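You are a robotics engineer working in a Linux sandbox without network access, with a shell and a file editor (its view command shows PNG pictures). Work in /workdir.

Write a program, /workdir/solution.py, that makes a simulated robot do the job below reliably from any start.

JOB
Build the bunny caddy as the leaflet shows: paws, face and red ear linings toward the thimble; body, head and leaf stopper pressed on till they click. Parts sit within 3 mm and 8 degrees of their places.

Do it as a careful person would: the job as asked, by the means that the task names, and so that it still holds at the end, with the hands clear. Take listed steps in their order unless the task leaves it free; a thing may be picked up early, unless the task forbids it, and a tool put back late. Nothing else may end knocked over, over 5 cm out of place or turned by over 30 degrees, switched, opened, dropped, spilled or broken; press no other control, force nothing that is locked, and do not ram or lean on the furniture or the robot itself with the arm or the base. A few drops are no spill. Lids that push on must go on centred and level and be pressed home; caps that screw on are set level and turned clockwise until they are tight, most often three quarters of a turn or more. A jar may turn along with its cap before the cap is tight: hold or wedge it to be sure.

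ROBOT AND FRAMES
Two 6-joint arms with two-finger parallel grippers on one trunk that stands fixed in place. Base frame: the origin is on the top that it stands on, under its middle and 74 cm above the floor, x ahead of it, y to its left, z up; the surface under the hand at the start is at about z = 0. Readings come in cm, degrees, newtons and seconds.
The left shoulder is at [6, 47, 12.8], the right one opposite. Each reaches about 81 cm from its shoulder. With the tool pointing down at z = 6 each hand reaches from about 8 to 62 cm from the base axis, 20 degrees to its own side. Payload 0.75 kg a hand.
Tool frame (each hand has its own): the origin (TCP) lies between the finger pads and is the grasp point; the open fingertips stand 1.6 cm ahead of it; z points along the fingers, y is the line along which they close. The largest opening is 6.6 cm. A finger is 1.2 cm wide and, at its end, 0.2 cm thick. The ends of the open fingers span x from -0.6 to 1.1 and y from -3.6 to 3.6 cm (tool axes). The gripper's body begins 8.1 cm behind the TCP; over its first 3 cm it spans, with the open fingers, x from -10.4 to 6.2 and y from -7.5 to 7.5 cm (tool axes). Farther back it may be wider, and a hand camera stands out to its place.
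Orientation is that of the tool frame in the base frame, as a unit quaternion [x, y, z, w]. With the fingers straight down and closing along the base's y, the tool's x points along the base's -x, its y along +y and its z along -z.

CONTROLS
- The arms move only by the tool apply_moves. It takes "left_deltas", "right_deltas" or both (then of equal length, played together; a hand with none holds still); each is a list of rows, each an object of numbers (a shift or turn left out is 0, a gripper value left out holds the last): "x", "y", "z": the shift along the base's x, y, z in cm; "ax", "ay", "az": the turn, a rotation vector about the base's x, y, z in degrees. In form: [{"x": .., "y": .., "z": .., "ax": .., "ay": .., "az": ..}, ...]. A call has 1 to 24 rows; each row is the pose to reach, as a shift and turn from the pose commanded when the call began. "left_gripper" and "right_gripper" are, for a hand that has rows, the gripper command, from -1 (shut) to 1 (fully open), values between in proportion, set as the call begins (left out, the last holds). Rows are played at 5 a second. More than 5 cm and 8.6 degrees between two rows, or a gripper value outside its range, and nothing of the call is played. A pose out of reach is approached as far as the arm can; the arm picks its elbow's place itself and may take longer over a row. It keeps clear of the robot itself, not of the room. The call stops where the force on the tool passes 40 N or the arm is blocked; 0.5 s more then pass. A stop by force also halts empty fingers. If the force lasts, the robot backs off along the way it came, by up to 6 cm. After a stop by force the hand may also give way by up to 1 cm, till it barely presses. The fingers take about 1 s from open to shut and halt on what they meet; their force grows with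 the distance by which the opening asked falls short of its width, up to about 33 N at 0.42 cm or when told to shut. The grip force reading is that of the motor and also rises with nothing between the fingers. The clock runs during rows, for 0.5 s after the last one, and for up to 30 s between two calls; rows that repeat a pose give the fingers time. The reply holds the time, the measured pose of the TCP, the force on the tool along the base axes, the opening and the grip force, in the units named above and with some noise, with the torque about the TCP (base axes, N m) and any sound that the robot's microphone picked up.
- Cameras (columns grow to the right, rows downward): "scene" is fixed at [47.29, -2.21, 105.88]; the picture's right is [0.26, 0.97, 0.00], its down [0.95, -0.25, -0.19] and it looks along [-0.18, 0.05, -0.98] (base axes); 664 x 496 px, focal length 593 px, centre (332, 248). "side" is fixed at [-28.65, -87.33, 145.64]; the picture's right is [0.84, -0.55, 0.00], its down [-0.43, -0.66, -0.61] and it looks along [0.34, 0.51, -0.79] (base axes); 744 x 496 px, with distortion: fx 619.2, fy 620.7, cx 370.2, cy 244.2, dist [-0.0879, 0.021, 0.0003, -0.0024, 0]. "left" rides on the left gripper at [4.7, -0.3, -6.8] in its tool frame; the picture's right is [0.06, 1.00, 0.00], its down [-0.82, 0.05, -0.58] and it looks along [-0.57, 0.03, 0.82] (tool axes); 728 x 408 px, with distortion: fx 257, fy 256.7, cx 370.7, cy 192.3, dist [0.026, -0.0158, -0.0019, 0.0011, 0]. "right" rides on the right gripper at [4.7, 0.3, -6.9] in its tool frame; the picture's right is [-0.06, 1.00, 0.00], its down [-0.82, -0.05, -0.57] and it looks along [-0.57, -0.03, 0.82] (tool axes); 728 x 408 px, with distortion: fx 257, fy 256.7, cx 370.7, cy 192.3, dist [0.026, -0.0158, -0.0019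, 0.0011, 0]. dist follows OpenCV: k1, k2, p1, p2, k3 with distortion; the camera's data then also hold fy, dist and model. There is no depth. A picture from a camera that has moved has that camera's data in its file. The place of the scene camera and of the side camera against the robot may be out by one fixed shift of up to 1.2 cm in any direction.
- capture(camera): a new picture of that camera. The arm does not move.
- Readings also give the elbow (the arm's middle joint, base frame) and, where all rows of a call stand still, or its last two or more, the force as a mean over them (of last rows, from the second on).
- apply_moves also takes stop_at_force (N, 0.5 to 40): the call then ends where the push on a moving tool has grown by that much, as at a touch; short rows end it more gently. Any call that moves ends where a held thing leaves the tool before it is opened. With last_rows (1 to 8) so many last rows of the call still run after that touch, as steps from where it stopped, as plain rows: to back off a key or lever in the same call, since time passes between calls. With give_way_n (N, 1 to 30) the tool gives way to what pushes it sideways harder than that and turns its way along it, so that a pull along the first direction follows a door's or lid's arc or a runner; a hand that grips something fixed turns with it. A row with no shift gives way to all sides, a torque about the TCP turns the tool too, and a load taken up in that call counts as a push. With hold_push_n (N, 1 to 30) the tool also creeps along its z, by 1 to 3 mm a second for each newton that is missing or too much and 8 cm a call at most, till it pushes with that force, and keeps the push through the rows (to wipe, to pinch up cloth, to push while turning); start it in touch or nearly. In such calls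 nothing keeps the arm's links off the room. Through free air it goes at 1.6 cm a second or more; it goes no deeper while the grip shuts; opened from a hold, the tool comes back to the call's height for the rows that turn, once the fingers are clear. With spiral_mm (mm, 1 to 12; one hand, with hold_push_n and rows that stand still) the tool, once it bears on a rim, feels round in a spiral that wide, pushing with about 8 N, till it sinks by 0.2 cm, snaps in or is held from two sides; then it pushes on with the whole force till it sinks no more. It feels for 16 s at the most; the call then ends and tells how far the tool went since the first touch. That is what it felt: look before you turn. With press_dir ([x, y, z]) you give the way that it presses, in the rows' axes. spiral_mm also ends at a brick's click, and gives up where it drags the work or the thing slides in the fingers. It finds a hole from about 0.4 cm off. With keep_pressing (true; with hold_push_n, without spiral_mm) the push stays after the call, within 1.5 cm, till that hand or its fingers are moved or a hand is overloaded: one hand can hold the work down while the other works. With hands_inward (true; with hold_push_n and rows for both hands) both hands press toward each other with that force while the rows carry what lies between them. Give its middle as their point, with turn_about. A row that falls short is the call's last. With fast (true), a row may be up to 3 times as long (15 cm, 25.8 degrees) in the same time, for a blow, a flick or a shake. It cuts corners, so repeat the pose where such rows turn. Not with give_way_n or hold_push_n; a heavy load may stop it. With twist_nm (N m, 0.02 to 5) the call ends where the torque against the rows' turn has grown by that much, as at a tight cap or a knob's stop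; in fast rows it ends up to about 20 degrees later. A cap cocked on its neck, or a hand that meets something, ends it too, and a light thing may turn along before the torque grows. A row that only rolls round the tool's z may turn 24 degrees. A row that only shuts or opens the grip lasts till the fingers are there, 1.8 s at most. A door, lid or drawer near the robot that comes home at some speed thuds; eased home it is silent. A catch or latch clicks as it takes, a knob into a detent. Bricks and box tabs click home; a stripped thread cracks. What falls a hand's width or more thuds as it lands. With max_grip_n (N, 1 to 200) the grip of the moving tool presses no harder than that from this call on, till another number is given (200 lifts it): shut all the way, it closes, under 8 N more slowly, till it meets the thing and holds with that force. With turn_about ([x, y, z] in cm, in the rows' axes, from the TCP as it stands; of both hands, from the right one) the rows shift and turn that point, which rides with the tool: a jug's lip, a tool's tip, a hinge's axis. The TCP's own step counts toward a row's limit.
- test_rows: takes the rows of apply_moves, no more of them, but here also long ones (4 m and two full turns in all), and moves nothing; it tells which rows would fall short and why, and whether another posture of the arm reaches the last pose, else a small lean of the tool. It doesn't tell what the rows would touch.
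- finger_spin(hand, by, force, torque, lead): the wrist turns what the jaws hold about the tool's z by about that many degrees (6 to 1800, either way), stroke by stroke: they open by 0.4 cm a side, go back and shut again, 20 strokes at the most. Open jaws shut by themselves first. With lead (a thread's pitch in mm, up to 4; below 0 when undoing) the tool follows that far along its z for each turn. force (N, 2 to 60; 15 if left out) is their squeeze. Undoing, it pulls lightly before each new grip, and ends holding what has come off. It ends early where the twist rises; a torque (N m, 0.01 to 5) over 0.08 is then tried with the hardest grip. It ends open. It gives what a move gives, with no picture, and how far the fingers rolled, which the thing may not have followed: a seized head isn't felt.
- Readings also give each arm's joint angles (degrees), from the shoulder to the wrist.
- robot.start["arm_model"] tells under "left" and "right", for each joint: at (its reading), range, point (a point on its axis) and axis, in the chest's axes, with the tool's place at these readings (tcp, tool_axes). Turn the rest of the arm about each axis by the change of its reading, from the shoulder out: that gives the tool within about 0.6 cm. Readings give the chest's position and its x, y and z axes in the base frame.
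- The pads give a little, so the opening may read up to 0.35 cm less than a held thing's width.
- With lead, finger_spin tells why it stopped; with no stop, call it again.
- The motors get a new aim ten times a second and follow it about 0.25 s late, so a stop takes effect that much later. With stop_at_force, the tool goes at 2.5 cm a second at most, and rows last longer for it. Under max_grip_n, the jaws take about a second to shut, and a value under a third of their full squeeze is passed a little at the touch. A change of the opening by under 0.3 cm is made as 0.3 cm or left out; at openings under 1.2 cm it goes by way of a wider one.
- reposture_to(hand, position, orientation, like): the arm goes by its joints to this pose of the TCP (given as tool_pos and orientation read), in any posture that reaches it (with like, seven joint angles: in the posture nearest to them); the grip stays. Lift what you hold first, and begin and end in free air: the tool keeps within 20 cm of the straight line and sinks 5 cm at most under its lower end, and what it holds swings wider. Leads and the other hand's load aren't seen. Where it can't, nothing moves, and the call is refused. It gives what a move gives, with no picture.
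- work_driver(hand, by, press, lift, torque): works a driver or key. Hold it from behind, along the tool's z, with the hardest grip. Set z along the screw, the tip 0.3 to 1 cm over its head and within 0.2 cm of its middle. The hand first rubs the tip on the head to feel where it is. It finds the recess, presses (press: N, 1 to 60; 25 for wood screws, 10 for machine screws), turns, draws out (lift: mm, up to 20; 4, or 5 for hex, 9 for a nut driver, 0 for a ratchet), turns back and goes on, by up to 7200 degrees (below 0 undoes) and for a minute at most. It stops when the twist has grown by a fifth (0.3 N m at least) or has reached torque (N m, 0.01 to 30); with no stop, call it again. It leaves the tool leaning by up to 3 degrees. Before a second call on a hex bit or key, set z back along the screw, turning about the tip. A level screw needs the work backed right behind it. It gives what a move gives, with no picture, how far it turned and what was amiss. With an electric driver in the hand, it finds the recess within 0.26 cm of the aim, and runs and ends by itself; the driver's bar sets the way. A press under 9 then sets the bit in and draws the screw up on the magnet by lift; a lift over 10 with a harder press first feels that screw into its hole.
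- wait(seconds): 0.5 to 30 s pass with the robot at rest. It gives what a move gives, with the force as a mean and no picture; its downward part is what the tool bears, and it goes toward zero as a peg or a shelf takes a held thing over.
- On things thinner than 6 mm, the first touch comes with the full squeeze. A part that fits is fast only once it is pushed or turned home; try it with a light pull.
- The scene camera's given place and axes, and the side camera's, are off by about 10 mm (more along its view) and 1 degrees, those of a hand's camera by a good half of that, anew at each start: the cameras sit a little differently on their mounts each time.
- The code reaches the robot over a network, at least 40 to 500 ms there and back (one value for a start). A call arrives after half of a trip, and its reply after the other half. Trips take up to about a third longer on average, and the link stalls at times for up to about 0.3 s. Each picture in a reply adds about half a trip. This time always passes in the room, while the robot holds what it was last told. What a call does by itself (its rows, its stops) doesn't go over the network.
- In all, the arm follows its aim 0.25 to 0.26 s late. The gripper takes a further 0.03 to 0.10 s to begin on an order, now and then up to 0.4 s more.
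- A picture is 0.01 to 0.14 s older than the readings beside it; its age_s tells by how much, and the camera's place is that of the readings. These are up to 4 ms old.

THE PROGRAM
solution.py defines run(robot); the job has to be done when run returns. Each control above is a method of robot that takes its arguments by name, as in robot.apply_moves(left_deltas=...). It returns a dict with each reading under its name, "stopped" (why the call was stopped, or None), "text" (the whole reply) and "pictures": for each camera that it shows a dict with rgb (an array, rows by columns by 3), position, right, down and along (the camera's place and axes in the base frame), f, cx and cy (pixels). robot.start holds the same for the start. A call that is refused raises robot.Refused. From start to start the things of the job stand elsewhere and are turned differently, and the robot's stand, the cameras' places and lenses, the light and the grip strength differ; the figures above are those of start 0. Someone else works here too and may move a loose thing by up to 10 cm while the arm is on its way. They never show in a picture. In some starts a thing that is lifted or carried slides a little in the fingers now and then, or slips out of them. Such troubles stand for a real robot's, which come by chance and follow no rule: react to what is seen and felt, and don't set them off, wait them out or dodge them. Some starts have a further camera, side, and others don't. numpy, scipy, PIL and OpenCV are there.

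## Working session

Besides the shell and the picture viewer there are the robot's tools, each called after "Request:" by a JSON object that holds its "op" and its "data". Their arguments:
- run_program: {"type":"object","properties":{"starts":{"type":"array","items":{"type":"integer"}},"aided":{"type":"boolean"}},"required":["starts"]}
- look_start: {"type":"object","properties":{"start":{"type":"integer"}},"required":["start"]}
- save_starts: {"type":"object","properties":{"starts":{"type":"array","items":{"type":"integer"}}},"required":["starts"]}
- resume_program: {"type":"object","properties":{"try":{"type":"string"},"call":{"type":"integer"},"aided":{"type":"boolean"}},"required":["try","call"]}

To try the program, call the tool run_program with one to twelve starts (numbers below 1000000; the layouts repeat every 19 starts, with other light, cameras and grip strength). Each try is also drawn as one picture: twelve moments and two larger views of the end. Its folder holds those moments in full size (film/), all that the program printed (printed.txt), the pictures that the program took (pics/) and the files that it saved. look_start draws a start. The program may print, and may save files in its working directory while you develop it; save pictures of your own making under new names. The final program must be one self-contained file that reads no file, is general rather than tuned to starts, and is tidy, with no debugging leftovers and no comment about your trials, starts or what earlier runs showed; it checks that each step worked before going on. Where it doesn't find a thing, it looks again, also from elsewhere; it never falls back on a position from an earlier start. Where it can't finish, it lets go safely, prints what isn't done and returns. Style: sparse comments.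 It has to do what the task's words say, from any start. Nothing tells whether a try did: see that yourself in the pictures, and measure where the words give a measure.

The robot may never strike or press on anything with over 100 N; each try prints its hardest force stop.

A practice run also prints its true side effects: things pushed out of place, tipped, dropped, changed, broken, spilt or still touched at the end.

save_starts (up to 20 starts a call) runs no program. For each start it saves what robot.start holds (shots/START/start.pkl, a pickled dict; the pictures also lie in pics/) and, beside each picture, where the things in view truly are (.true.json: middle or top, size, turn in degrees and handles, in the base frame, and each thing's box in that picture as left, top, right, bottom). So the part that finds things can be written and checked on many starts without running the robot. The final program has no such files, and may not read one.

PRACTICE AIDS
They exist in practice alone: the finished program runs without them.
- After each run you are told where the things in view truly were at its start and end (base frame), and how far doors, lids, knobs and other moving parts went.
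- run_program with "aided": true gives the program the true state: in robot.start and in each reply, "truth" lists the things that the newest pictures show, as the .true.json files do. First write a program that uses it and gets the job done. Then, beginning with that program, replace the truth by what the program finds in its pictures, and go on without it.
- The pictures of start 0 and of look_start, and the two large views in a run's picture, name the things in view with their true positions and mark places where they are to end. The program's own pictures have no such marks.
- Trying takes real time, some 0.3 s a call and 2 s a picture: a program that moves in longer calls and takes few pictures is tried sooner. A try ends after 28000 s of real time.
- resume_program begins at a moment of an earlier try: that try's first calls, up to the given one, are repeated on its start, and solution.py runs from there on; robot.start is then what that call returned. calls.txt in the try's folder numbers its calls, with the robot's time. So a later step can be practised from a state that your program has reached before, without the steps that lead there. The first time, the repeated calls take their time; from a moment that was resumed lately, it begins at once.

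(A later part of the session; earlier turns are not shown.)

```bash
cd /workdir && cat devrun.py && grep -v " servo" runs/020_start25/dev.txt | cut -c1-220 | head -70
```

```text
from job import *
import pickle, time, os
np.set_printoptions(precision=2,suppress=True,linewidth=220)
class Tap:
    "counts calls, logs replies"
    def __init__(s,robot,first=0): s.r=robot; s.start=robot.start; s.n=first; s.log=[]; s.pics=[]; s.tag=''; s.truth=[]; s.Refused=robot.Refused
    def __getattr__(s,k):
        f=getattr(s.r,k)
        def call(**a):
            r=f(**a); s.n+=1
            new=r.get('truth') or []; s.truth=[t for t in s.truth if t['name'] not in [u['name'] for u in new]]+new
            s.log.append(dict(n=s.n,k=k,tag=s.tag,a=a,r={x:y for x,y in r.items() if x not in('pictures','arm_model')}))
            if k=='capture':
                rig=s.job.rig; np.save(f'p{len(s.pics)}.npy',r['pictures'][a['camera']]['rgb'])
                s.pics.append(dict(n=s.n,cam=a['camera'],pic={k:v for k,v in r['pictures'][a['camera']].items() if k!='rgb'},fault=[x.fault for x in rig.arms],truth=r.get('truth'),q=[x.q for x in rig.arms],gap=[x.gap for x in rig.arms],tag=s.tag,things=things_of(s.job)))
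            return r
        return call
def things_of(job): return {t.name:(t.pose,t.holder and t.holder.name) for t in job.rig.things}
def state_of(job,**more):
    return dict(things=things_of(job),arms=[{k:getattr(a,k) for k in('fault','gains','lag','command','q','gap','given_mount')} for a in job.rig.arms],done=[p.name for p in job.done],clicked=[p.clicked for p in job.parts],heaps=[(h[0].pieces[0].field[3:-3,3:-3,3:-3]<0,h[0].low) for h in job.scout.heaps],**more)
def restore(job,st):
    for a,d in zip(job.rig.arms,st['arms']):
        for k,v in d.items(): setattr(a,k,v)
        a.correct(a.fault); a.load=None
        if np.ndim(a.lag)>1: a.lag=LAG
    for t in job.rig.things:
        t.pose,h=st['things'][t.name]; t.holder=h and job.rig.arms[h=='right']
        if h: t.holder.load=t
    job.done=[p for p in job.parts if p.name in st['done']]
    for p,c in zip(job.parts,st['clicked']): p.clicked=c
    job.rig.unknown=job.scout.heaps=[(Shape(Heap(*h)),np.eye(4)) for h in st.get('heaps',[])]
def slim(start): return {k:v for k,v in start.items() if k!='pictures'}|{'pictures':{n:{k:v for k,v in start['pictures'][n].items() if k!='rgb'} for n in('left','right')}}
def begin(robot,src=None):
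    "src=(run,checkpoint name)"
    if src:
        d=pickle.load(open(f'/workdir/runs/{src[0]}/ck.pkl','rb')); st=d['ck'][src[1]]
        tap=Tap(robot,st['n']); tap.start=d['start']
    else: tap=Tap(robot); tap.start=slim(robot.start)
    job=Job(tap); tap.job=job; tap.ck={}; tap.t0=time.time()
    if src: restore(job,st); tap.st=st
    return tap,job
def mark(tap,name,**more):
    tap.ck[name]=state_of(tap.job,n=tap.n,**more); tap.tag=name
    pickle.dump(dict(start=tap.start,ck=tap.ck),open('ck.pkl','wb')); tap.say(f'[{name}] t {time.time()-tap.t0:.0f} cpu {time.process_time():.0f}')
def finish(tap):
    arms=tap.job.rig.arms
    pickle.dump(dict(log=tap.pics,calls=tap.log,start=tap.start,fault=[a.fault for a in arms],gains=[a.gains for a in arms],base=tap.job.base.pose,things=things_of(tap.job)),open('log.pkl','wb'))
def instrument(tap,job):
    "dev logging to a file"
    rig=job.rig; F=open('dev.txt','w',buffering=1)
    def say(*a): print(f'{tap.n:4d} p{len(tap.pics):<3d}',*a,file=F)
    tap.say=say
    def wrap_(obj,name,after):
        f=getattr(obj,name)
        def g(*a,**k):
            n=tap.n; pre=[t.pose for t in a if isinstance(t,Thing)]
            try: r=f(*a,**k)
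            except Trouble as e: say(name,'TROUBLE',e); raise
            except Exception as e:
                import traceback; say(name,'CRASH',traceback.format_exc(limit=-2).replace('\n','|')[:600]); raise
            after(r,n,pre,*a,**k); return r
        setattr(obj,name,g)
    def tr(p):
        if p.pose is None: return 'LOST'
        c=at(p.placed(rig.tools()),p.shape.middle); ts=[t for t in tap.truth if t['name']==TN.get(p.name)]
        if not ts: return ''
        t=min(ts,key=lambda t:norm(t['centre']-c)); return (t['centre'],t['yaw'],t['tilt'])
    wrap_(rig,'servo',lambda r,n,pre,arm,T,tol,point=(0,0,0),rounds=0: say('  servo',tap.n-n,at(arm.tool(),point)-at(T,point),offset(arm.tool(),T)[3:].round(1)) if r>3 else None)
    def trace(arm,n): 
        for c in tap.log[len(tap.log)-(tap.n-n):]:
            r=c['r']; T=pose(r[arm.name+'_tool_pos'],Rotation.from_quat(r[arm.name+'_orientation']).as_matrix())
            yield arm.tool(arm.chain.joints(T)),r.get(arm.name+'_mean force',r[arm.name+'_force'])
    def sunk(r,n,pre,arm,T,axis,tip,mouth,floor,force):
        e=[(at(t,tip)-at(T,tip),f) for t,f in trace(arm,n)]
        say(f'  sink mouth {mouth} -> {r:.2f} rot',offset(arm.tool(),T)[3:].round(1),'h/side/Fz',' '.join(f'{100*d@axis:.0f}/{100*norm(d-d@axis*axis):.0f}/{f[2]:.0f}' for d,f in e),rig.heard)
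    def pushed(r,n,pre,arm,tip):
        e=list(trace(arm,n)); say('  push z/Fz',' '.join(f'{100*(at(t,tip)-at(e[0][0],tip))[2]:.0f}/{f[2]:.0f}' for t,f in e),'moved',at(e[-1][0],tip)-at(e[0][0],tip),offset(e[-1][0],e[0][0])[3:].round(1),rig.heard)
    wrap_(rig,'sink',sunk); wrap_(rig,'push',pushed)
    fits=[]; init=Fit.__init__
    def init2(s,*a,**k): init(s,*a,**k); fits[:]=[s]
    Fit.__init__=init2
    def dd(p,pre): return offset(p.pose,pre[0]) if p.pose is not None and pre[0] is not None else ''
    wrap_(job,'measure',lambda r,n,pre,p,views: say('  measure',len(views),np.array([*fits[0].score.values()]),'n',np.array([*fits[0].count.values()]).astype(int),'d',dd(p,pre),'BASE MOVED'*(r is None)))
    wrap_(job,'regard',lambda r,n,pre,p,views: say('  regard',len(views),r,f'{fits[0].score[p]:.2f} n {fits[0].count[p]:.0f} d',dd(p,pre)))
    wrap_(job,'confirm',lambda r,n,pre,p,views: say('  confirm',len(views),f'{fits[0].score[p]:.2f}',dd(p,pre),'at',at(p.pose,p.shape.middle).round(1),f'tilt {angle(p.pose[:3,2],UP):.0f}',tr(p)))
    wrap_(job,'pick',lambda r,n,pre,g,m: say('pick',g.part.name,r,m.arm.name,'seat' if m.seating else 'REST',f'score {m.score:.1f} tilts {angle(m.pick[:3,2],-UP):.0f} {angle(m.place[:3,2],-UP):.0f} h {g.height[m.kind]} cost {g.cost[m.kind]:.2f} w {g.width[m.kind]} gap {m.arm.gap}'))
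    wrap_(job,'inspect',lambda r,n,pre,p,v: say('inspect',p.name,p.pose is not None and (p.misfit(),bool(p.in_place())),p.clicked,tr(p)))
    wrap_(job,'put_down',lambda r,n,pre,g,c: say('put_down',g.part.name,at(g.part.pose,g.part.shape.middle).round(1)))
    wrap_(job,'insert',lambda r,n,pre,g,c: say('INSERT FAILED',g.part.name) if not r else None)
    wrap_(job,'advance',lambda *a: None)
    wrap_(job,'mount',lambda r,n,pre,p: mark(tap,p.name))
    wrap_(job,'review',lambda *a: mark(tap,'review'))
    wrap_(job.scout,'find',lambda r,n,pre,p: say('FOUND',p.name,at(p.pose,p.shape.middle).round(1),f'tilt {angle(p.pose[:3,2],UP):.0f}',tr(p)))
    wrap_(job.scout,'close_views',lambda r,n,pre,p: say('  close look',p.name,at(p.pose,p.shape.middle).round(1),len(r)))
    def surveyed(*a):
        for p in rig.things:
            if p.pose is None: say('SURVEY missed',p.name); continue
            t=tr(p); c=at(p.pose,p.shape.middle)
            if t and (norm(c-t[0])>1.6 or abs(angle(p.pose[:3,2],UP)-t[2])>15): say('SURVEY wrong',p.name,c.round(1),f'tilt {angle(p.pose[:3,2],UP):.0f}',t)
        mark(tap,'survey')
    wrap_(job.scout,'survey',surveyed); wrap_(job.scout,'find_base',lambda *a: say('FOUND base',job.base.pose[:3,3]))
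    crun=Calibration.run
    def run2(s):
        r=crun(s); say('calibration' if r else 'calibration FAILED',s.misfit.round(1)); return r
    Calibration.run=run2
def drive_all(robot,src=None,first=None):
    import traceback
    tap,job=begin(robot,src); instrument(tap,job)
    try:
        try:
            if not src: job.scout.survey()
            if first: first(tap,job)
            job.build()
        except job.mishaps as e: print('Stopped:',str(e)[:200]); tap.say('STOPPED',e)
        job.withdraw()
        print('done',len(job.done),'calls',tap.n,'pics',len(tap.pics))
    except Exception: traceback.print_exc(limit=-2); tap.say('CRASH',traceback.format_exc())
    finally: finish(tap)
TN={'body':'bunny body','collar':'bunny collar','head':'bunny head','thimble':'thimble','spool':'wooden spool','pincushion':'pincushion','carrot':'carrot needle tube','leaf stopper':'leaf stopper','left ear':'wooden ear','right ear':'wooden ear','base':'caddy base'}
  40 p14  calibration [1.2 0.7 1.  1.8 1.6 0.8 0.8 1.2 0.8 1.7 1.9 0.6 2.3 1. ]
  80 p29  [survey] t 268 cpu 29
  87 p31    confirm 2 0.75 [ 0.    0.02  0.02  0.02 -0.22  0.13] at [17.8 15.4  2.1] tilt 101 ([17.8, 15.5, 2.0], -169.0, 101)
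  96 p31  pick body True left REST score -3.7 tilts 49 52 h 1.3 cost 0.63 w 5.38 gap 5.3
 100 p32    regard 1 True 0.44 n 210 d [-0.02 -0.03  0.01 -0.33 -0.18 -0.67]
 113 p32    sink mouth 0.2 -> 0.03 rot [ 0.1  0.3 -0.6] h/side/Fz 146/7/3 103/4/3 72/12/4 35/12/3 29/9/2 27/8/2 38/7/2 30/7/3 6/8/5 3/18/8 3/18/11 []
 116 p32  put_down body [17.5  6.8  4.2]
 124 p34    confirm 2 0.66 [ 0.04 -0.09 -0.01 -0.04 -0.38  0.07] at [17.5  6.7  4.2] tilt 0 ([17.6, 6.8, 4.2], 179.0, 0)
 132 p34  pick body True left seat score -0.3 tilts 0 0 h 1.9 cost 0.16 w 5.44 gap 5.2
 135 p35    regard 1 True 0.65 n 199 d [ 0.04 -0.03 -0.08  0.35 -0.36  0.59]
 145 p38    measure 3 [0.69 0.72] n [482 821] d [ 0.05  0.01  0.03 -0.15 -0.05  0.04] 
 159 p38    sink mouth 1.7 -> -0.02 rot [-1.7 -1.2 -0.6] h/side/Fz 206/24/2 208/12/-1 210/10/-2 210/19/-0 190/13/1 161/1/1 145/1/1 124/4/1 82/6/2 32/15/2 17/17/5 12/16/7 0/14/7 -2/15/9 ['snap']
 164 p40    measure 2 [0.74 0.69] n [355 516] d [-0.11  0.22  0.09 -0.06 -0.13  1.03] 
 164 p40  inspect body (array([0.03, 0.09, 0.14, 0.28]), True) True ([35.6, 2.9, 6.5], -87.0, 0)
 164 p40  [body] t 458 cpu 44
 173 p42    confirm 2 0.53 [ 0.01  0.04 -0.1  -0.98 -2.37  0.  ] at [30.2 28.1  1.2] tilt 3 ([30.2, 28.2, 1.3], -92.0, 0)
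 183 p42  pick collar True left seat score -2.0 tilts 7 8 h 0.5 cost 0.54 w 4.54 gap 4.45
 187 p43    regard 1 True 0.58 n 119 d [ 0.04 -0.03 -0.06 -0.29 -4.07 -0.04]
 198 p46    measure 3 [0.56 0.82 0.82] n [297 706 390] d [ 0.04  0.01 -0.08 -0.48  4.9  -0.13] 
 211 p46    sink mouth 2.1 -> 1.20 rot [-0.1  0.  -0. ] h/side/Fz 378/22/-4 323/7/-2 277/7/-3 246/13/-3 245/6/-1 221/5/-1 194/14/-3 192/15/-1 189/17/8 178/25/9 141/24/6 125/21/7 120/23/8 []
 216 p48    measure 2 [0.66 0.84 0.77] n [226 479 160] d [-0.04  0.02  0.01 -3.61 -0.8   0.01] 
 216 p48  inspect collar (array([0.04, 0.05, 3.64, 0.  ]), True) False ([35.1, 2.9, 9.0], 174.0, 0)
 216 p48  [collar] t 552 cpu 46
 224 p50  confirm TROUBLE the head is not where it was
 224 p50  pick TROUBLE the head is not where it was
 224 p50  advance TROUBLE the head is not where it was
 240 p55    close look head [54.1 25.9  2.2] 2
 240 p55  FOUND head [54.1 25.9  2.2] tilt 0 ([54.0, 26.1, 2.4], -62.0, 0)
 247 p57    confirm 2 0.81 [ 0.   -0.02  0.09  0.03 -0.01  0.2 ] at [54.1 25.9  2.3] tilt 0 ([54.0, 26.1, 2.4], -62.0, 0)
 257 p57  pick head True left seat score -0.7 tilts 0 0 h 2.2 cost 0.16 w 5.2 gap 4.97
 261 p58    regard 1 True 0.78 n 132 d [ 0.05 -0.02 -0.01  0.25 -0.06  0.34]
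 273 p61    measure 3 [0.72 0.86 0.74] n [348 484 232] d [ 0.03  0.01  0.03 -0.05  0.05  0.09] 
 286 p61    sink mouth 1.2 -> 0.49 rot [-1.3 -0.6 -0. ] h/side/Fz 215/8/4 149/9/3 151/9/-1 152/11/-2 163/7/-4 165/5/0 150/16/4 116/6/3 90/5/5 63/6/6 59/6/7 53/6/8 49/5/9 []
 291 p63    measure 2 [0.74 0.87 0.82] n [296 311 113] d [-0.03  0.07  0.1   0.97 -1.15 -0.2 ] 
 291 p63  inspect head (array([0.07, 0.48, 1.7 , 0.38]), True) False ([35.1, 2.8, 12.3], 93.0, 2)
 306 p63    sink mouth 0.15 -> -0.42 rot [ 0.  -0.8  0.1] h/side/Fz 63/9/5 59/3/1 47/3/4 34/3/5 2/7/12 -8/6/14 -30/4/12 -42/7/13 -42/12/16 ['snap']
 310 p65    measure 2 [0.74 0.78 0.75] n [160 129  21] d [-0.05  0.09 -0.01  1.52  0.24  0.42] 
 310 p65  inspect head (array([ 0.02, -0.  ,  1.66,  0.33]), True) True ([35.1, 2.8, 11.8], 93.0, 2)
 310 p65  [head] t 719 cpu 50
 318 p67    confirm 2 0.45 [ 0.01 -0.   -0.03 -0.06 -0.02 -0.5 ] at [38.8 30.7  4.4] tilt 0 ([38.8, 31.0, 4.4], -92.0, 0)
 327 p67  pick right ear True left seat score -0.9 tilts 40 23 h 4.6 cost 0.16 w 0.6 gap 0.47
 330 p68    regard 1 True 0.62 n 27 d [-0.38  0.    0.24 -0.17 -2.91  0.04]
 342 p71    measure 3 [0.56 0.8  0.61] n [251 449 277] d [ 0.41 -0.   -0.3   0.18  2.77 -0.18] 
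 355 p71    sink mouth 1.25 -> -0.03 rot [-1.1 -1.1  0.2] h/side/Fz 247/10/2 164/16/4 145/5/4 116/8/4 115/5/1 91/11/6 77/13/4 62/19/4 20/18/4 -2/10/8 -3/11/8 -3/13/11 -3/12/12 []
 360 p73    measure 2 [0.43 0.8  0.66] n [319 316 199] d [ 0.01  0.07  0.    0.67 -0.53 -4.15] 
 360 p73  inspect right ear (array([ 0.06, -0.01,  4.94,  2.87]), True) False ([35.2, 0.8, 16.1], -86.0, 20)
 360 p73  [right ear] t 811 cpu 52
 369 p75    confirm 2 0.74 [-0.   -0.25  0.19 -1.71 -0.41  2.07] at [38.5 23.7  4.3] tilt 2 ([38.5, 24.0, 4.4], -92.0, 0)
 378 p75  pick left ear True left seat score -0.4 tilts 4 11 h 4.6 cost 0.16 w 0.6 gap 0.47
 381 p76    regard 1 True 0.53 n 78 d [ 0.14 -0.06  0.01  0.46  1.74 -0.89]
 393 p79    measure 3 [0.61 0.84 0.61] n [255 393 294] d [-0.    0.02 -0.24 -0.46 -1.74 -0.38] 
 406 p79    sink mouth 1.25 -> 0.14 rot [-2.5 -1.9  0.3] h/side/Fz 190/27/5 184/22/1 173/13/3 144/9/3 143/10/3 110/1/5 101/3/5 55/6/5 33/10/5 15/14/0 15/16/8 15/15/12 14/15/12 []
 411 p81    measure 2 [0.43 0.79 0.51] n [261 214 184] d [-0.03  0.2  -0.03  0.6   5.09  2.56] 
 411 p81  inspect left ear (array([0.08, 0.03, 4.43, 3.87]), True) False ([34.9, 4.9, 16.1], -88.0, 20)
 411 p81  [left ear] t 908 cpu 54
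 420 p83    confirm 2 0.36 [-0.   -0.19  0.08 -0.    0.    0.  ] at [47.   3.1  1.2] tilt 0 ([47.1, 3.4, 1.1], -52.0, 0)
 432 p83  pick thimble True left seat score -1.2 tilts 22 23 h 1.4 cost 0.44 w 1.62 gap 1.6
 438 p84    regard 1 True 0.63 n 52 d [-0.07 -0.03  0.22  0.79  4.35  0.34]
 450 p87    measure 3 [0.56 0.61] n [188 684] d [ 0.14  0.   -0.34 -0.52 -1.41 -0.2 ] 
 464 p87    sink mouth 1.5 -> 0.06 rot [-3.6 -1.3 -1.3] h/side/Fz 264/8/2 203/18/2 192/0/2 179/4/2 145/6/2 133/3/2 99/5/2 53/18/2 50/20/1 28/21/2 6/38/4 6/38/5 6/37/7 6/37/9 []
 469 p89    measure 2 [0.41 0.56] n [227 439] d [-0.1   0.42  0.05 -1.74  0.31 -0.  ] 
 469 p89  inspect thimble (array([0.13, 0.05, 1.77, 0.  ]), True) False ([29.1, 1.7, 3.4], 27.0, 0)
 469 p89  [thimble] t 1026 cpu 57
 479 p91    confirm 2 0.66 [-0.01  0.02  0.   -0.    0.04 -0.  ] at [ 44.1 -11.4   2.2] tilt 0 ([44.2, -11.2, 2.1], 165.0, 0)
 490 p91  pick spool True right seat score -0.6 tilts 15 15 h 2.1 cost 0.16 w 3.3 gap 3.12
 494 p92    regard 1 True 0.46 n 148 d [-0.09  0.01 -0.02 -0.03 -0.   -0.01]
 505 p95    measure 3 [0.6  0.71] n [447 445] d [-0.01  0.01  0.02  0.11  0.05  0.03] 
 518 p95    sink mouth 4.9 -> 1.31 rot [ 1.  -1.3 -0.3] h/side/Fz 583/4/2 521/4/2 503/4/1 494/4/2 432/6/2 398/6/2 338/11/2 304/19/2 273/25/2 212/42/1 149/51/0 115/48/0 131/45/-2 []
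 523 p97    measure 2 [0.64 0.8 ] n [269 260] d [-0.34 -0.38  0.05 -0.08 -0.4   0.  ] 
 523 p97  inspect spool (array([0.03, 0.05, 0.41, 0.  ]), True) False ([35.3, -4.7, 4.4], 176.0, 0)
```

```bash
cd /workdir && cat find.py
```

```text
from calib import *


# ---------------------------------------------------------------- finding things

class Mosaic:
    """What several views show above a patch of the table."""

    STEP = 0.5

    def __init__(self, views, solids=(), low=(-6, -66), high=(68, 66)):
        self.views, self.solids, self.low = views, solids, np.array(low, float)
        self.xs, self.ys = (np.arange(a, b, self.STEP) for a, b in zip(low, high))
        self.layers = {}

    def layer(self, z):
        """For each view: the cells it shows at height z, their pixels, colours and weights."""
        if z not in self.layers:
            X = grid(self.xs, self.ys, [z])
            self.layers[z] = []
            for view in self.views:
                cells = np.flatnonzero(norm(X - view.eye) < min(55, 3 * view.eye[2]))
                cells = cells[view.shows(X[cells])]
                rays = X[cells] - view.eye
                cells = cells[cast_all(self.solids, view.eye, unit(rays))[0] > norm(rays) - 2]
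                uv = view.pixels(X[cells])
                self.layers[z].append((view, cells, X[cells], view.colours(uv), 25 / np.maximum(norm(X[cells] - view.eye), 20)))
        return self.layers[z]

    def mean(self, z, judge):
        total, weight = np.zeros((2, len(self.xs) * len(self.ys)))
        for view, cells, X, F, w in self.layer(z):
            total[cells] += w * judge(view, X, F)
            weight[cells] += w
        return (total / (weight + 0.4)).reshape(len(self.xs), -1)

    def votes(self, paint, z):
        return self.mean(z, lambda view, X, F: likeness(F, paint))

    def ball_votes(self, radius, z):
        def ringed(view, X, F):
            score = np.zeros(len(X))
            cream = likeness(F, CREAM) > 0.3
            X = X[cream, None]
            u = unit(np.cross(X - view.eye, view.pose[:3, 1] + 0.01))
            v = unit(np.cross(X - view.eye, u))
            a = 2 * np.pi * spaced(12, 1)[:, None]
            ring = u * np.cos(a) + v * np.sin(a)
            A, B = (view.colours(view.pixels(X + r * ring)) for r in (radius - 0.4, radius + 0.5))
            edge = np.clip((contrast(A, B) - 0.03) / 0.12, 0, 1) * likeness(A, CREAM)
            score[cream] = np.sqrt(edge * np.roll(edge, 6, 1)).mean(1)
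            return score

        return self.mean(z, ringed)

    def ridge_votes(self, width, z):
        def ridge(view, X, F):
            ring = width / 2 * rz(np.arange(0, 360, 30))[:, :, 0]
            darker = np.clip((F[:, :1] - view.colours(view.pixels(X[:, None] + ring))[..., 0]) / 0.15, 0, 1)
            return likeness(F, CREAM) * np.minimum(darker, np.roll(darker, 6, 1)).mean(1)

        return self.mean(z, ridge)

    def peaks(self, layers, size, least, most):
        blob = np.max([gaussian_filter(votes, 0.35 * size / self.STEP) - 0.7 * gaussian_filter(votes, 1.6 * size / self.STEP)
                       for votes in layers], 0)
        i, j = np.nonzero((blob == maximum_filter(blob, 7)) & (blob > least))
        order = np.argsort(-blob[i, j])[:most]
        return np.c_[self.xs[i], self.ys[j]][order]

    def plan(self, probes, yaws, z):
        """The score and pose at which probes (paint, weight, points) agree best with the table, best first."""
        maps = [self.votes(paint, z).astype('f4') for paint, _, _ in probes]
        best, turned = np.full(maps[0].shape, -9.0), np.zeros(maps[0].shape)
        for yaw in yaws:
            score = 0
            for votes, (_, weight, points) in zip(maps, probes):
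                cells = np.rint(np.array(points) @ rz(yaw)[:2, :2].T / self.STEP).astype(int) + 55
                kernel = np.zeros((111, 111), 'f4')
                np.add.at(kernel, tuple(cells.T), weight / len(cells))
                score = score + cv2.filter2D(votes, -1, kernel, borderType=cv2.BORDER_CONSTANT)
            turned, best = np.where(score > best, yaw, turned), np.maximum(score, best)
        i, j = np.nonzero(best == maximum_filter(best, 31))
        return [pose([self.xs[i[k]], self.ys[j[k]], 0], rz(turned[i[k], j[k]])) for k in np.argsort(-best[i, j])]


def frame(w, h, n=9):
    s = np.linspace(-0.5, 0.5, n)
    return np.vstack([grid(s * w, [-h / 2, h / 2]), grid([-w / 2, w / 2], s * h)])


BASE_PLAN = [(MINT, 1, frame(19, 11)), (MINT, -1, frame(23.5, 15)), (MINT, -0.3, [CARROT_HOLE, THIMBLE_PEG, BODY_PEG])]
BOARD_PLAN = [(FELT, 1, frame(21.5, 19.5)), (FELT, -1, frame(25, 23)), (FELT, -0.5, frame(11, 1.5) + [0, 7]),
              (BROWN, 0.5, frame(11, 1.5) + [0, 7])]
LEAFLET_PLAN = [(WHITE, 1, grid(np.arange(-20, 21, 2), [0.7, 1.5])), (WHITE, -1, grid(np.arange(-20, 21, 2), [-0.7, -2])),
                (WHITE, -0.3, grid([-22, 22], [0.7, 1.5]))]


def nearest_views(views, point, solids, most):
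    def shows(view):
        rays = point + grid(*[(-0.7, 0.7)] * 3) - view.eye
        return (view.shows(rays + view.eye) & (cast_all(solids, view.eye, unit(rays))[0] > norm(rays) - 2.5)).mean() > 0.6

    return sorted(filter(shows, views), key=lambda view: norm(view.eye - point))[:most]


def fit_flat(thing, guesses, views, others=()):
    """Puts a thing that lies flat at the best of the guesses, refined; tells the score."""
    found = []
    for thing.pose in guesses:
        seen = sorted(views, key=lambda view: -view.shows(at(thing.pose, thing.shape.cloud)).mean()
                      / norm(view.eye - at(thing.pose, thing.shape.middle)))[:5]
        score = Fit({thing: FLAT}, seen, others, (10, 7, 4, 3, 2), STILL).score[thing]
        found.append((score, thing.pose))
    score, thing.pose = max(found, key=lambda pair: pair[0])
    return score


HEAD_MARKS = np.array([(-SLOT_X, 0, 2.33), (SLOT_X, 0, 2.33), (-0.98, -2.33, 0.78), (0.98, -2.33, 0.78), (0, 0, -2.2),
                       (0, -2.75, 0)])


def head_turns(centre, views, solids, rotations):
    """The rotations, best first, by how well the head's slots, eyes, hole and nose then match the views."""
    out = HEAD_MARKS @ np.swapaxes(rotations, 1, 2)
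    score = np.zeros(len(rotations))
    for view in views:
        X = centre + out
        plain = np.median(view.colours(view.pixels(centre + grid(*[(-1.2, 0, 1.2)] * 3)))[:, 0])
        F = view.colours(view.pixels(X))
        there = np.clip((plain - F[..., 0] - 0.25) / 0.45, 0, 1)
        there[:, -1] = np.clip((F[:, -1, 1] - 0.14) / 0.1, 0, 1)
        facing = np.clip((unit(out) * unit(view.eye - X)).sum(-1) * 3 - 0.3, 0, 1)
        score += ((there - 0.35) * facing * view.shows(X) * (X[..., 2] > 0.6)) @ [1.5, 1.5, 1, 1, 1.5, 1]
    return rotations[np.argsort(-score)]


def identify(part, xy, views, others, levels):
    """Puts the part in the pose near xy that fits the views best; tells the score."""
    solids = [(thing.shape, thing.pose) for thing in others]
    seen = nearest_views(views, np.r_[xy, levels[-1] + 1.5], solids, 4)
    if not seen:
        return 0
    poses = np.array([part.resting(np.r_[xy, 0], R) for R in part.rests])
    steps = np.arange(-1.6, 1.7, 0.4)
    shifts = grid(steps, steps, levels)
    scores = match(part.shape, poses, shifts, seen[:3], solids)
    merit, found = scores.max(1), [(0, None)]
    for _ in range(4):
        i = merit.argmax()
        if merit[i] < max(0.6 * scores.max(), 0.04):
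            break
        part.pose = shifted(poses[i], shifts[scores[i].argmax()])
        found.append((settle_pose(part, seen, others), part.pose))
        merit[angle(poses[:, :3, 2], poses[i, :3, 2]) < 40] = 0
    score, part.pose = max(found, key=lambda pair: pair[0])
    return score


def painted(part, views, solids):
    """What share of the part's surface has its own colours in the views."""
    inner, hits = at(part.pose, 0.7 * part.shape.probes + 0.3 * part.shape.middle), []
    for view in views:
        rays = unit(inner - view.eye)
        depth, paint, _ = cast_all([(part.shape, part.pose)], view.eye, rays)
        plain = view.shows(inner) & (paint > DARK) & (cast_all(solids, view.eye, rays)[0] > depth)
        hits += list(likeness(view.colours(view.pixels(inner)), paint)[plain])
    return sum(hits) / (len(hits) + 3)


def settle_pose(part, views, others):
    """Refines a part's pose, trying the ways it may be turned in itself; tells the score."""
    def refined(T, reaches, give=LOOSE):
        part.pose = T
        return Fit({part: give}, views, others, reaches, STILL).score[part], part.pose

    solids = [(thing.shape, thing.pose) for thing in others]
    found = [refined(part.pose, (8, 6, 4, 3, 2))]
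    T = part.pose
    if part.shape is HEAD:
        centre = at(T, part.blob)
        for rotations in (rz(np.arange(0, 360, 3)), Rotation.random(20000, random_state=0).as_matrix()):
            R = head_turns(centre, views, solids, rotations)[0]
            found.append(refined(pose(centre - R @ part.blob, R), (4, 3, 2)))
    elif part.shape is BODY:
        rolled = [T @ pose(R=rz(a)) for a in range(0, 360, 10)]
        found.append(refined(best_match(BODY, rolled, np.zeros((1, 3)), views, solids, 0.15), (5, 4, 3, 2)))
    score, T = max(found, key=lambda pair: pair[0])
    plumb = UP * np.sign(T[2, 2])
    if angle(T[:3, 2], plumb) < 20:
        R, middle = swing(T[:3, 2], plumb) @ T[:3, :3], at(T, part.shape.middle)
        level = refined(pose(middle - R @ part.shape.middle, R), (4, 3, 2), np.array([3, 3, 3, 0.1, 0.1, 20]))
        if level[0] > score - 0.05:
            score, T = level
    part.pose = T
    return score * min(1, painted(part, views, solids) / 0.5)


def candidates(part, mosaic):
    if part.shape is HEAD:
        yield from mosaic.peaks([mosaic.ball_votes(2.6, z) for z in (2.3, 3.1)], 1.2, 0.04, 10)
        return
    layers = [mosaic.votes(part.paint, z) ** 2 for z in (1.2, 2.3, 3.1, 4.5)]
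    yield from mosaic.peaks(layers, part.shape.half.min() + 0.5, 0.02, 6)
    if part.shape is SPOOL:
        yield from mosaic.peaks([mosaic.votes(WOOD, z + 4.2) ** 2 for z in (0, BOARD_TOP)], 2.2, 0.02, 6)
    if part.shape is EAR:
        yield from mosaic.peaks([mosaic.ridge_votes(2.6, z + 0.6) for z in (0, BOARD_TOP, DECK)], 1.8, 0.04, 6)


def heights(solids, xy):
    eye = np.array([30, 0, 5000])
    rays = unit(np.c_[xy, np.zeros(len(xy))] - eye)
    return np.maximum(eye[2] + cast_all(solids, eye, rays)[0] * rays[:, 2], 0)


def search(part, mosaic, others, places):
    """Puts the part where the mosaic's views show it best, trying the poses places first; tells the score."""
    solids = [(thing.shape, thing.pose) for thing in others]
    ground = [(t.shape, t.pose) for t in others if not isinstance(t, Part) and t.shape is not LEAFLET]
    found = [(0, None)]
    for place in places:
        part.pose = place
        score = settle_pose(part, nearest_views(mosaic.views, at(place, part.shape.middle), solids, 4), others)
        if score > 0.25 and norm(part.pose[:3, 3] - place[:3, 3]) < 1.2:
            found.append((score + 0.2, part.pose))
    for xy in candidates(part, mosaic):
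        if max(score for score, _ in found) > 0.7:
            break
        if any(isinstance(t, Part) and t.shape.distance(at(inv(t.pose), np.c_[[xy] * 3, (1.5, 3, 5)])).min() < -0.2
               for t in others):
            continue
        levels = np.unique(heights(ground, xy + grid(*[(-1.5, 0, 1.5)] * 2)).round(1))
        score = identify(part, xy, mosaic.views, others, levels[levels < 2.6] if levels[0] < 2.6 else [DECK])
        if score and -0.6 < at(part.pose, part.shape.cloud)[:, 2].min() < 3.2:
            found.append((score, part.pose))
    score, part.pose = max(found, key=lambda pair: pair[0])
    return score


def clutter(views, solids):
    """The large heaps that are none of the solids: the cells through which hardly any view shows bare table."""
    axes = np.arange(0, 64), np.arange(-70, 71), np.arange(0.3, 9)
    X = grid(*axes)
    odd, seen = np.zeros((2, len(X)))
    for view in views:
        cells = np.flatnonzero(view.shows(X) & (norm(X - view.eye) < 55))
        uv, size = view.pixels(X[cells]), view.size // 4
        known = cast_all(solids, view.eye, view.rays(grid(*map(np.arange, size)) * 4 + 1.5))[0].reshape(size) < np.inf
        free = ~maximum_filter(known, 3)[tuple((uv // 4).astype(int).T)]
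        seen[cells] += free
        odd[cells] += free & (likeness(view.colours(uv), TABLE) < 0.3)
    filled = (odd > 0.7 * seen + 0.2).reshape([len(axis) for axis in axes])
    filled = np.logical_and.accumulate(binary_closing(np.pad(filled, 1, 'edge'))[1:-1, 1:-1, 1:-1], 2)
    heaps, _ = label(binary_opening(filled[..., 0], np.ones((3, 3))))
    large = (np.bincount(heaps.ravel()) > 50)[heaps] & (heaps > 0)
    filled &= maximum_filter(large, 3)[..., None]
    return [(Shape(Heap(filled, X[0])), np.eye(4))] * int(filled.any())


class Scout:
    """Finds the things on the table, and finds them again when they are not where they were."""

    ANYWHERE = (Shape(Hull(grid([-10, 70], [-70, 70], [0, 8.5]))), np.eye(4))
    BEYOND = (Shape(Hull([(x, y, z) for x, z in ((43, 0), (57, 29), (80, 0), (80, 29)) for y in (-35, 35)])), np.eye(4))

    def __init__(self, rig):
        self.rig = rig
        self.base, self.leaflet = Thing('base', BASE), Thing('leaflet', LEAFLET)
        self.boards = [Thing('bunny board', BUNNY_BOARD), Thing('notions board', NOTIONS_BOARD)]
        self.parts = kit(self.base)
        rig.things = [self.base, self.leaflet, *self.boards, *self.parts]
        rig.unknown, self.heaps = [self.ANYWHERE, self.BEYOND], []
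        cells = grid(np.arange(0, 61, 3), np.arange(-60, 61, 3), [2])
        self.cells = cells[gaps(rig.fixtures, cells, 0) > 1]

    def others(self, *things):
        return [t for t in self.rig.things if t.pose is not None and t not in things]

    def covered(self, view):
        distance = norm(self.cells - view.eye)
        return view.shows(self.cells) & (distance < min(42, 2 * view.eye[2]))

    def sweep(self, arm, views, weight, count):
        """Adds up to count views of the cells that weigh most and have been seen least."""
        rig, cells = self.rig, self.cells
        rig.park(rig.other(arm))
        for _ in range(count):
            want = weight * 0.35 ** sum(map(self.covered, views)) * (cells[:, 1] * arm.chain.side > -8)
            if want.sum() < 0.04 * weight.sum():
                break
            targets = cells[rig.random.choice(len(cells), 200, p=want / want.sum())]
            q = rig.viewpoints(arm, targets, (22, 36), (45, 88))[:300]
            framed, distance = in_sight(arm, q, cells)
            eyes = (arm.tool(q) @ arm.mount)[:, :3, 3]
            framed &= distance < np.minimum(42, 2 * eyes[:, 2:])
            best = np.argsort(-(framed @ want))[:20]
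            value = np.array([(framed[k] & (cast_all(rig.fixtures + arm.bulk(q[k])[1:], eyes[k], unit(cells - eyes[k]))[0]
                                            > distance[k])) @ want for k in best])
            if len(best) and rig.go_to_one(arm, q[best[np.argsort(0.03 * effort(arm, q[best]) - value / (value.max() + 1e-9))]]):
                views.append(rig.capture(arm))

    def spot_leaflet(self, views):
        if fit_flat(self.leaflet, Mosaic(views).plan(LEAFLET_PLAN, np.arange(-110, -69, 2), 0)[:2], views) < 0.3:
            self.leaflet.pose = None

    def moved(self, thing, views):
        """Whether the views show the thing's place without it."""
        known = thing.pose
        fit = Fit({thing: FLAT / 10}, views, self.others(thing), (4, 3, 2), STILL)
        thing.pose = known
        return fit.count[thing] > 60 and fit.score[thing] < 0.3

    def spot_boards(self, views):
        """Finds the boards that are unknown or have moved; the parts on them move along."""
        known = {board: board.pose for board in self.boards}
        lost = [board for board in self.boards if board.pose is None or self.moved(board, views[-8:])]
        guesses = Mosaic(views).plan(BOARD_PLAN, np.arange(0, 360, 4), BOARD_TOP)[:3] if lost else []
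        fits = [(fit_flat(board, [T], views, self.others(*lost)), board, board.pose) for board in lost for T in guesses]
        for board in lost:
            board.pose = None
        for score, board, T in sorted(fits, key=lambda fit: -fit[0]):
            if score > 0.4 and board.pose is None and all(
                    other.pose is None or norm(other.pose[:3, 3] - T[:3, 3]) > 18 for other in self.boards):
                board.pose = T
        for board in lost:
            if known[board] is not None:
                board.pose = known[board] if board.pose is None else board.pose
                for part in self.parts:
                    if part.pose is not None and not part.holder and (
                            np.abs(at(inv(known[board]) @ part.pose, part.shape.middle)[:2]) < board.shape.half[:2]).all():
                        part.pose = board.pose @ inv(known[board]) @ part.pose

    def usual_places(self, part):
        """Where the part may stand half hidden: on its seat once it has been handled, or an ear in the rack."""
        places, rack = [], self.boards[0].pose
        if part.last is not None and part.on.pose is not None:
            places.append(part.goal)
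        if part.shape is EAR and rack is not None:
            places += [rack @ pose([x, 7, BOARD_TOP]) for x in (-3.5, 3.5)]
        twins = [other.pose[:3, 3] for other in self.others(part) if other.shape is part.shape]
        return [T for T in places if all(norm(T[:3, 3] - twin) > 1.2 for twin in twins)]

    def close_views(self, part):
        """Two close views of where the part is thought to be, by the nearer arm that can take them."""
        rig, views = self.rig, []
        for arm in sorted(rig.arms, key=lambda arm: -arm.chain.side * part.pose[1, 3]):
            for _ in range(2 - len(views)):
                rig.park(rig.other(arm))
                view = rig.watch(arm, at(part.pose, part.shape.probes), [view.eye for view in views], (part,), (13, 26), (35, 88))
                views += [view] * (view is not None)
        return views

    def spot_parts(self, parts, views, sure):
        """Finds these parts in the views; a find that scores under sure is looked at closely before it is believed."""
        screens = [(t.shape, t.pose) for t in self.others() if t is self.leaflet]
        mosaic = Mosaic(views[:], screens)
        for part in sorted(parts, key=lambda part: (part.shape in (HEAD, THIMBLE)) + 2 * (part.shape is EAR)):
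            for _ in range(2):
                score = search(part, mosaic, self.others(part), self.usual_places(part))
                pale = 0.1 * (part.shape in (HEAD, EAR))
                if score > sure + pale:
                    break
                close = self.close_views(part) if score > 0.2 else []
                if close and settle_pose(part, close, self.others(part)) > 0.27 + pale:
                    break
                part.pose = None
                if not close:
                    break
                views += close
                mosaic = Mosaic(views[:], screens)

    @contextmanager
    def wary(self):
        """Keeps the hands above anything that may stand where it isn't known to."""
        rig = self.rig
        for arm in rig.arms:
            rig.park(arm)
        rig.unknown = [self.ANYWHERE] + [self.BEYOND] * (self.leaflet.pose is None)
        try:
            yield
        finally:
            rig.unknown = self.heaps + [self.BEYOND] * (self.leaflet.pose is None)

    def survey(self):
        with self.wary():
            self.base.pose, views = calibrate(self.rig)
            for _ in range(3):
                fresh = []
                for arm in self.rig.arms:
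                    self.sweep(arm, fresh, np.ones(len(self.cells)), 7)
                views += fresh
                if self.leaflet.pose is None:
                    self.spot_leaflet(views)
                self.spot_boards(views)
                self.spot_parts([part for part in self.parts if part.pose is None], views, 0.42)
                if all(thing.pose is not None for thing in self.rig.things):
                    break
            self.heaps = clutter(views, self.rig.solids())
        self.check_base()

    def check_base(self):
        rig = self.rig
        with self.wary():
            view = rig.watch(rig.arms[0], at(self.base.pose, BASE.probes), (), (self.base,), (22, 30), (45, 88))
        if view is not None and self.moved(self.base, [view]):
            self.find_base()

    def forget(self, part):
        part.last = at(part.placed(self.rig.tools()), part.shape.middle)
        if part.holder:
            part.holder.load = None
        part.pose = part.holder = None

    def look_round(self, last):
        """Takes more and more views, in widening circles round last."""
        views, away = [], norm(self.cells[:, :2] - last[:2])
        for reach, count in ((10, 3), (22, 3), (200, 7), (200, 4)):
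            weight = np.exp(-(away / reach) ** 2)
            arms = [arm for arm in self.rig.arms if arm.load is None]
            for arm in sorted(arms, key=lambda arm: -arm.chain.side * (weight @ self.cells[:, 1]))[:1 + (reach > 10)]:
                self.sweep(arm, views, weight, count)
            yield views

    def find(self, part):
        with self.wary():
            for views in self.look_round(self.base.pose[:3, 3] if part.last is None else part.last):
                self.spot_boards(views)
                self.spot_parts([part], views, 1)
                if part.pose is not None:
                    return
        raise Trouble(f'the {part.name} was not found')

    def find_base(self):
        last = self.base.pose
        with self.wary():
            for views in self.look_round(last[:3, 3]):
                found = Mosaic(views).plan(BASE_PLAN, np.arange(0, 180, 4), DECK)[:1]
                if fit_flat(self.base, [T @ pose(R=rz(a)) for T in found for a in (0, 180)], views) > 0.4:
                    return
                self.base.pose = last
        raise Trouble('the caddy base was not found')

    def spots(self, part):
        """Bare places on the table or a board with room round them, the best first."""
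        xs, ys = np.arange(6, 54, 0.5), np.arange(-46, 46, 0.5)
        xy = grid(xs, ys)
        top = heights(self.rig.solids((part,)) + self.rig.fixtures, xy)
        top[gaps(self.heaps, np.c_[xy, top], 0) < 1] = 9
        top = top.reshape(len(xs), -1)

        def within(mask):
            return distance_transform_edt(np.pad(mask, 1), 0.5)[1:-1, 1:-1].ravel()

        level = np.maximum(within(top < 0.1), within(np.abs(top - BOARD_TOP) < 0.1))
        score = np.minimum(within(top < 1), 9) - 0.08 * np.abs(xy[:, 1]) - 0.08 * np.abs(xy[:, 0] - 27)
        score[level < part.shape.half.max() + 1] = -99
        for _ in range(6):
            best = score.argmax()
            if score[best] > -99:
                yield np.r_[xy[best], top.flat[best]]
            score[norm(xy - xy[best]) < 12] = -99
```

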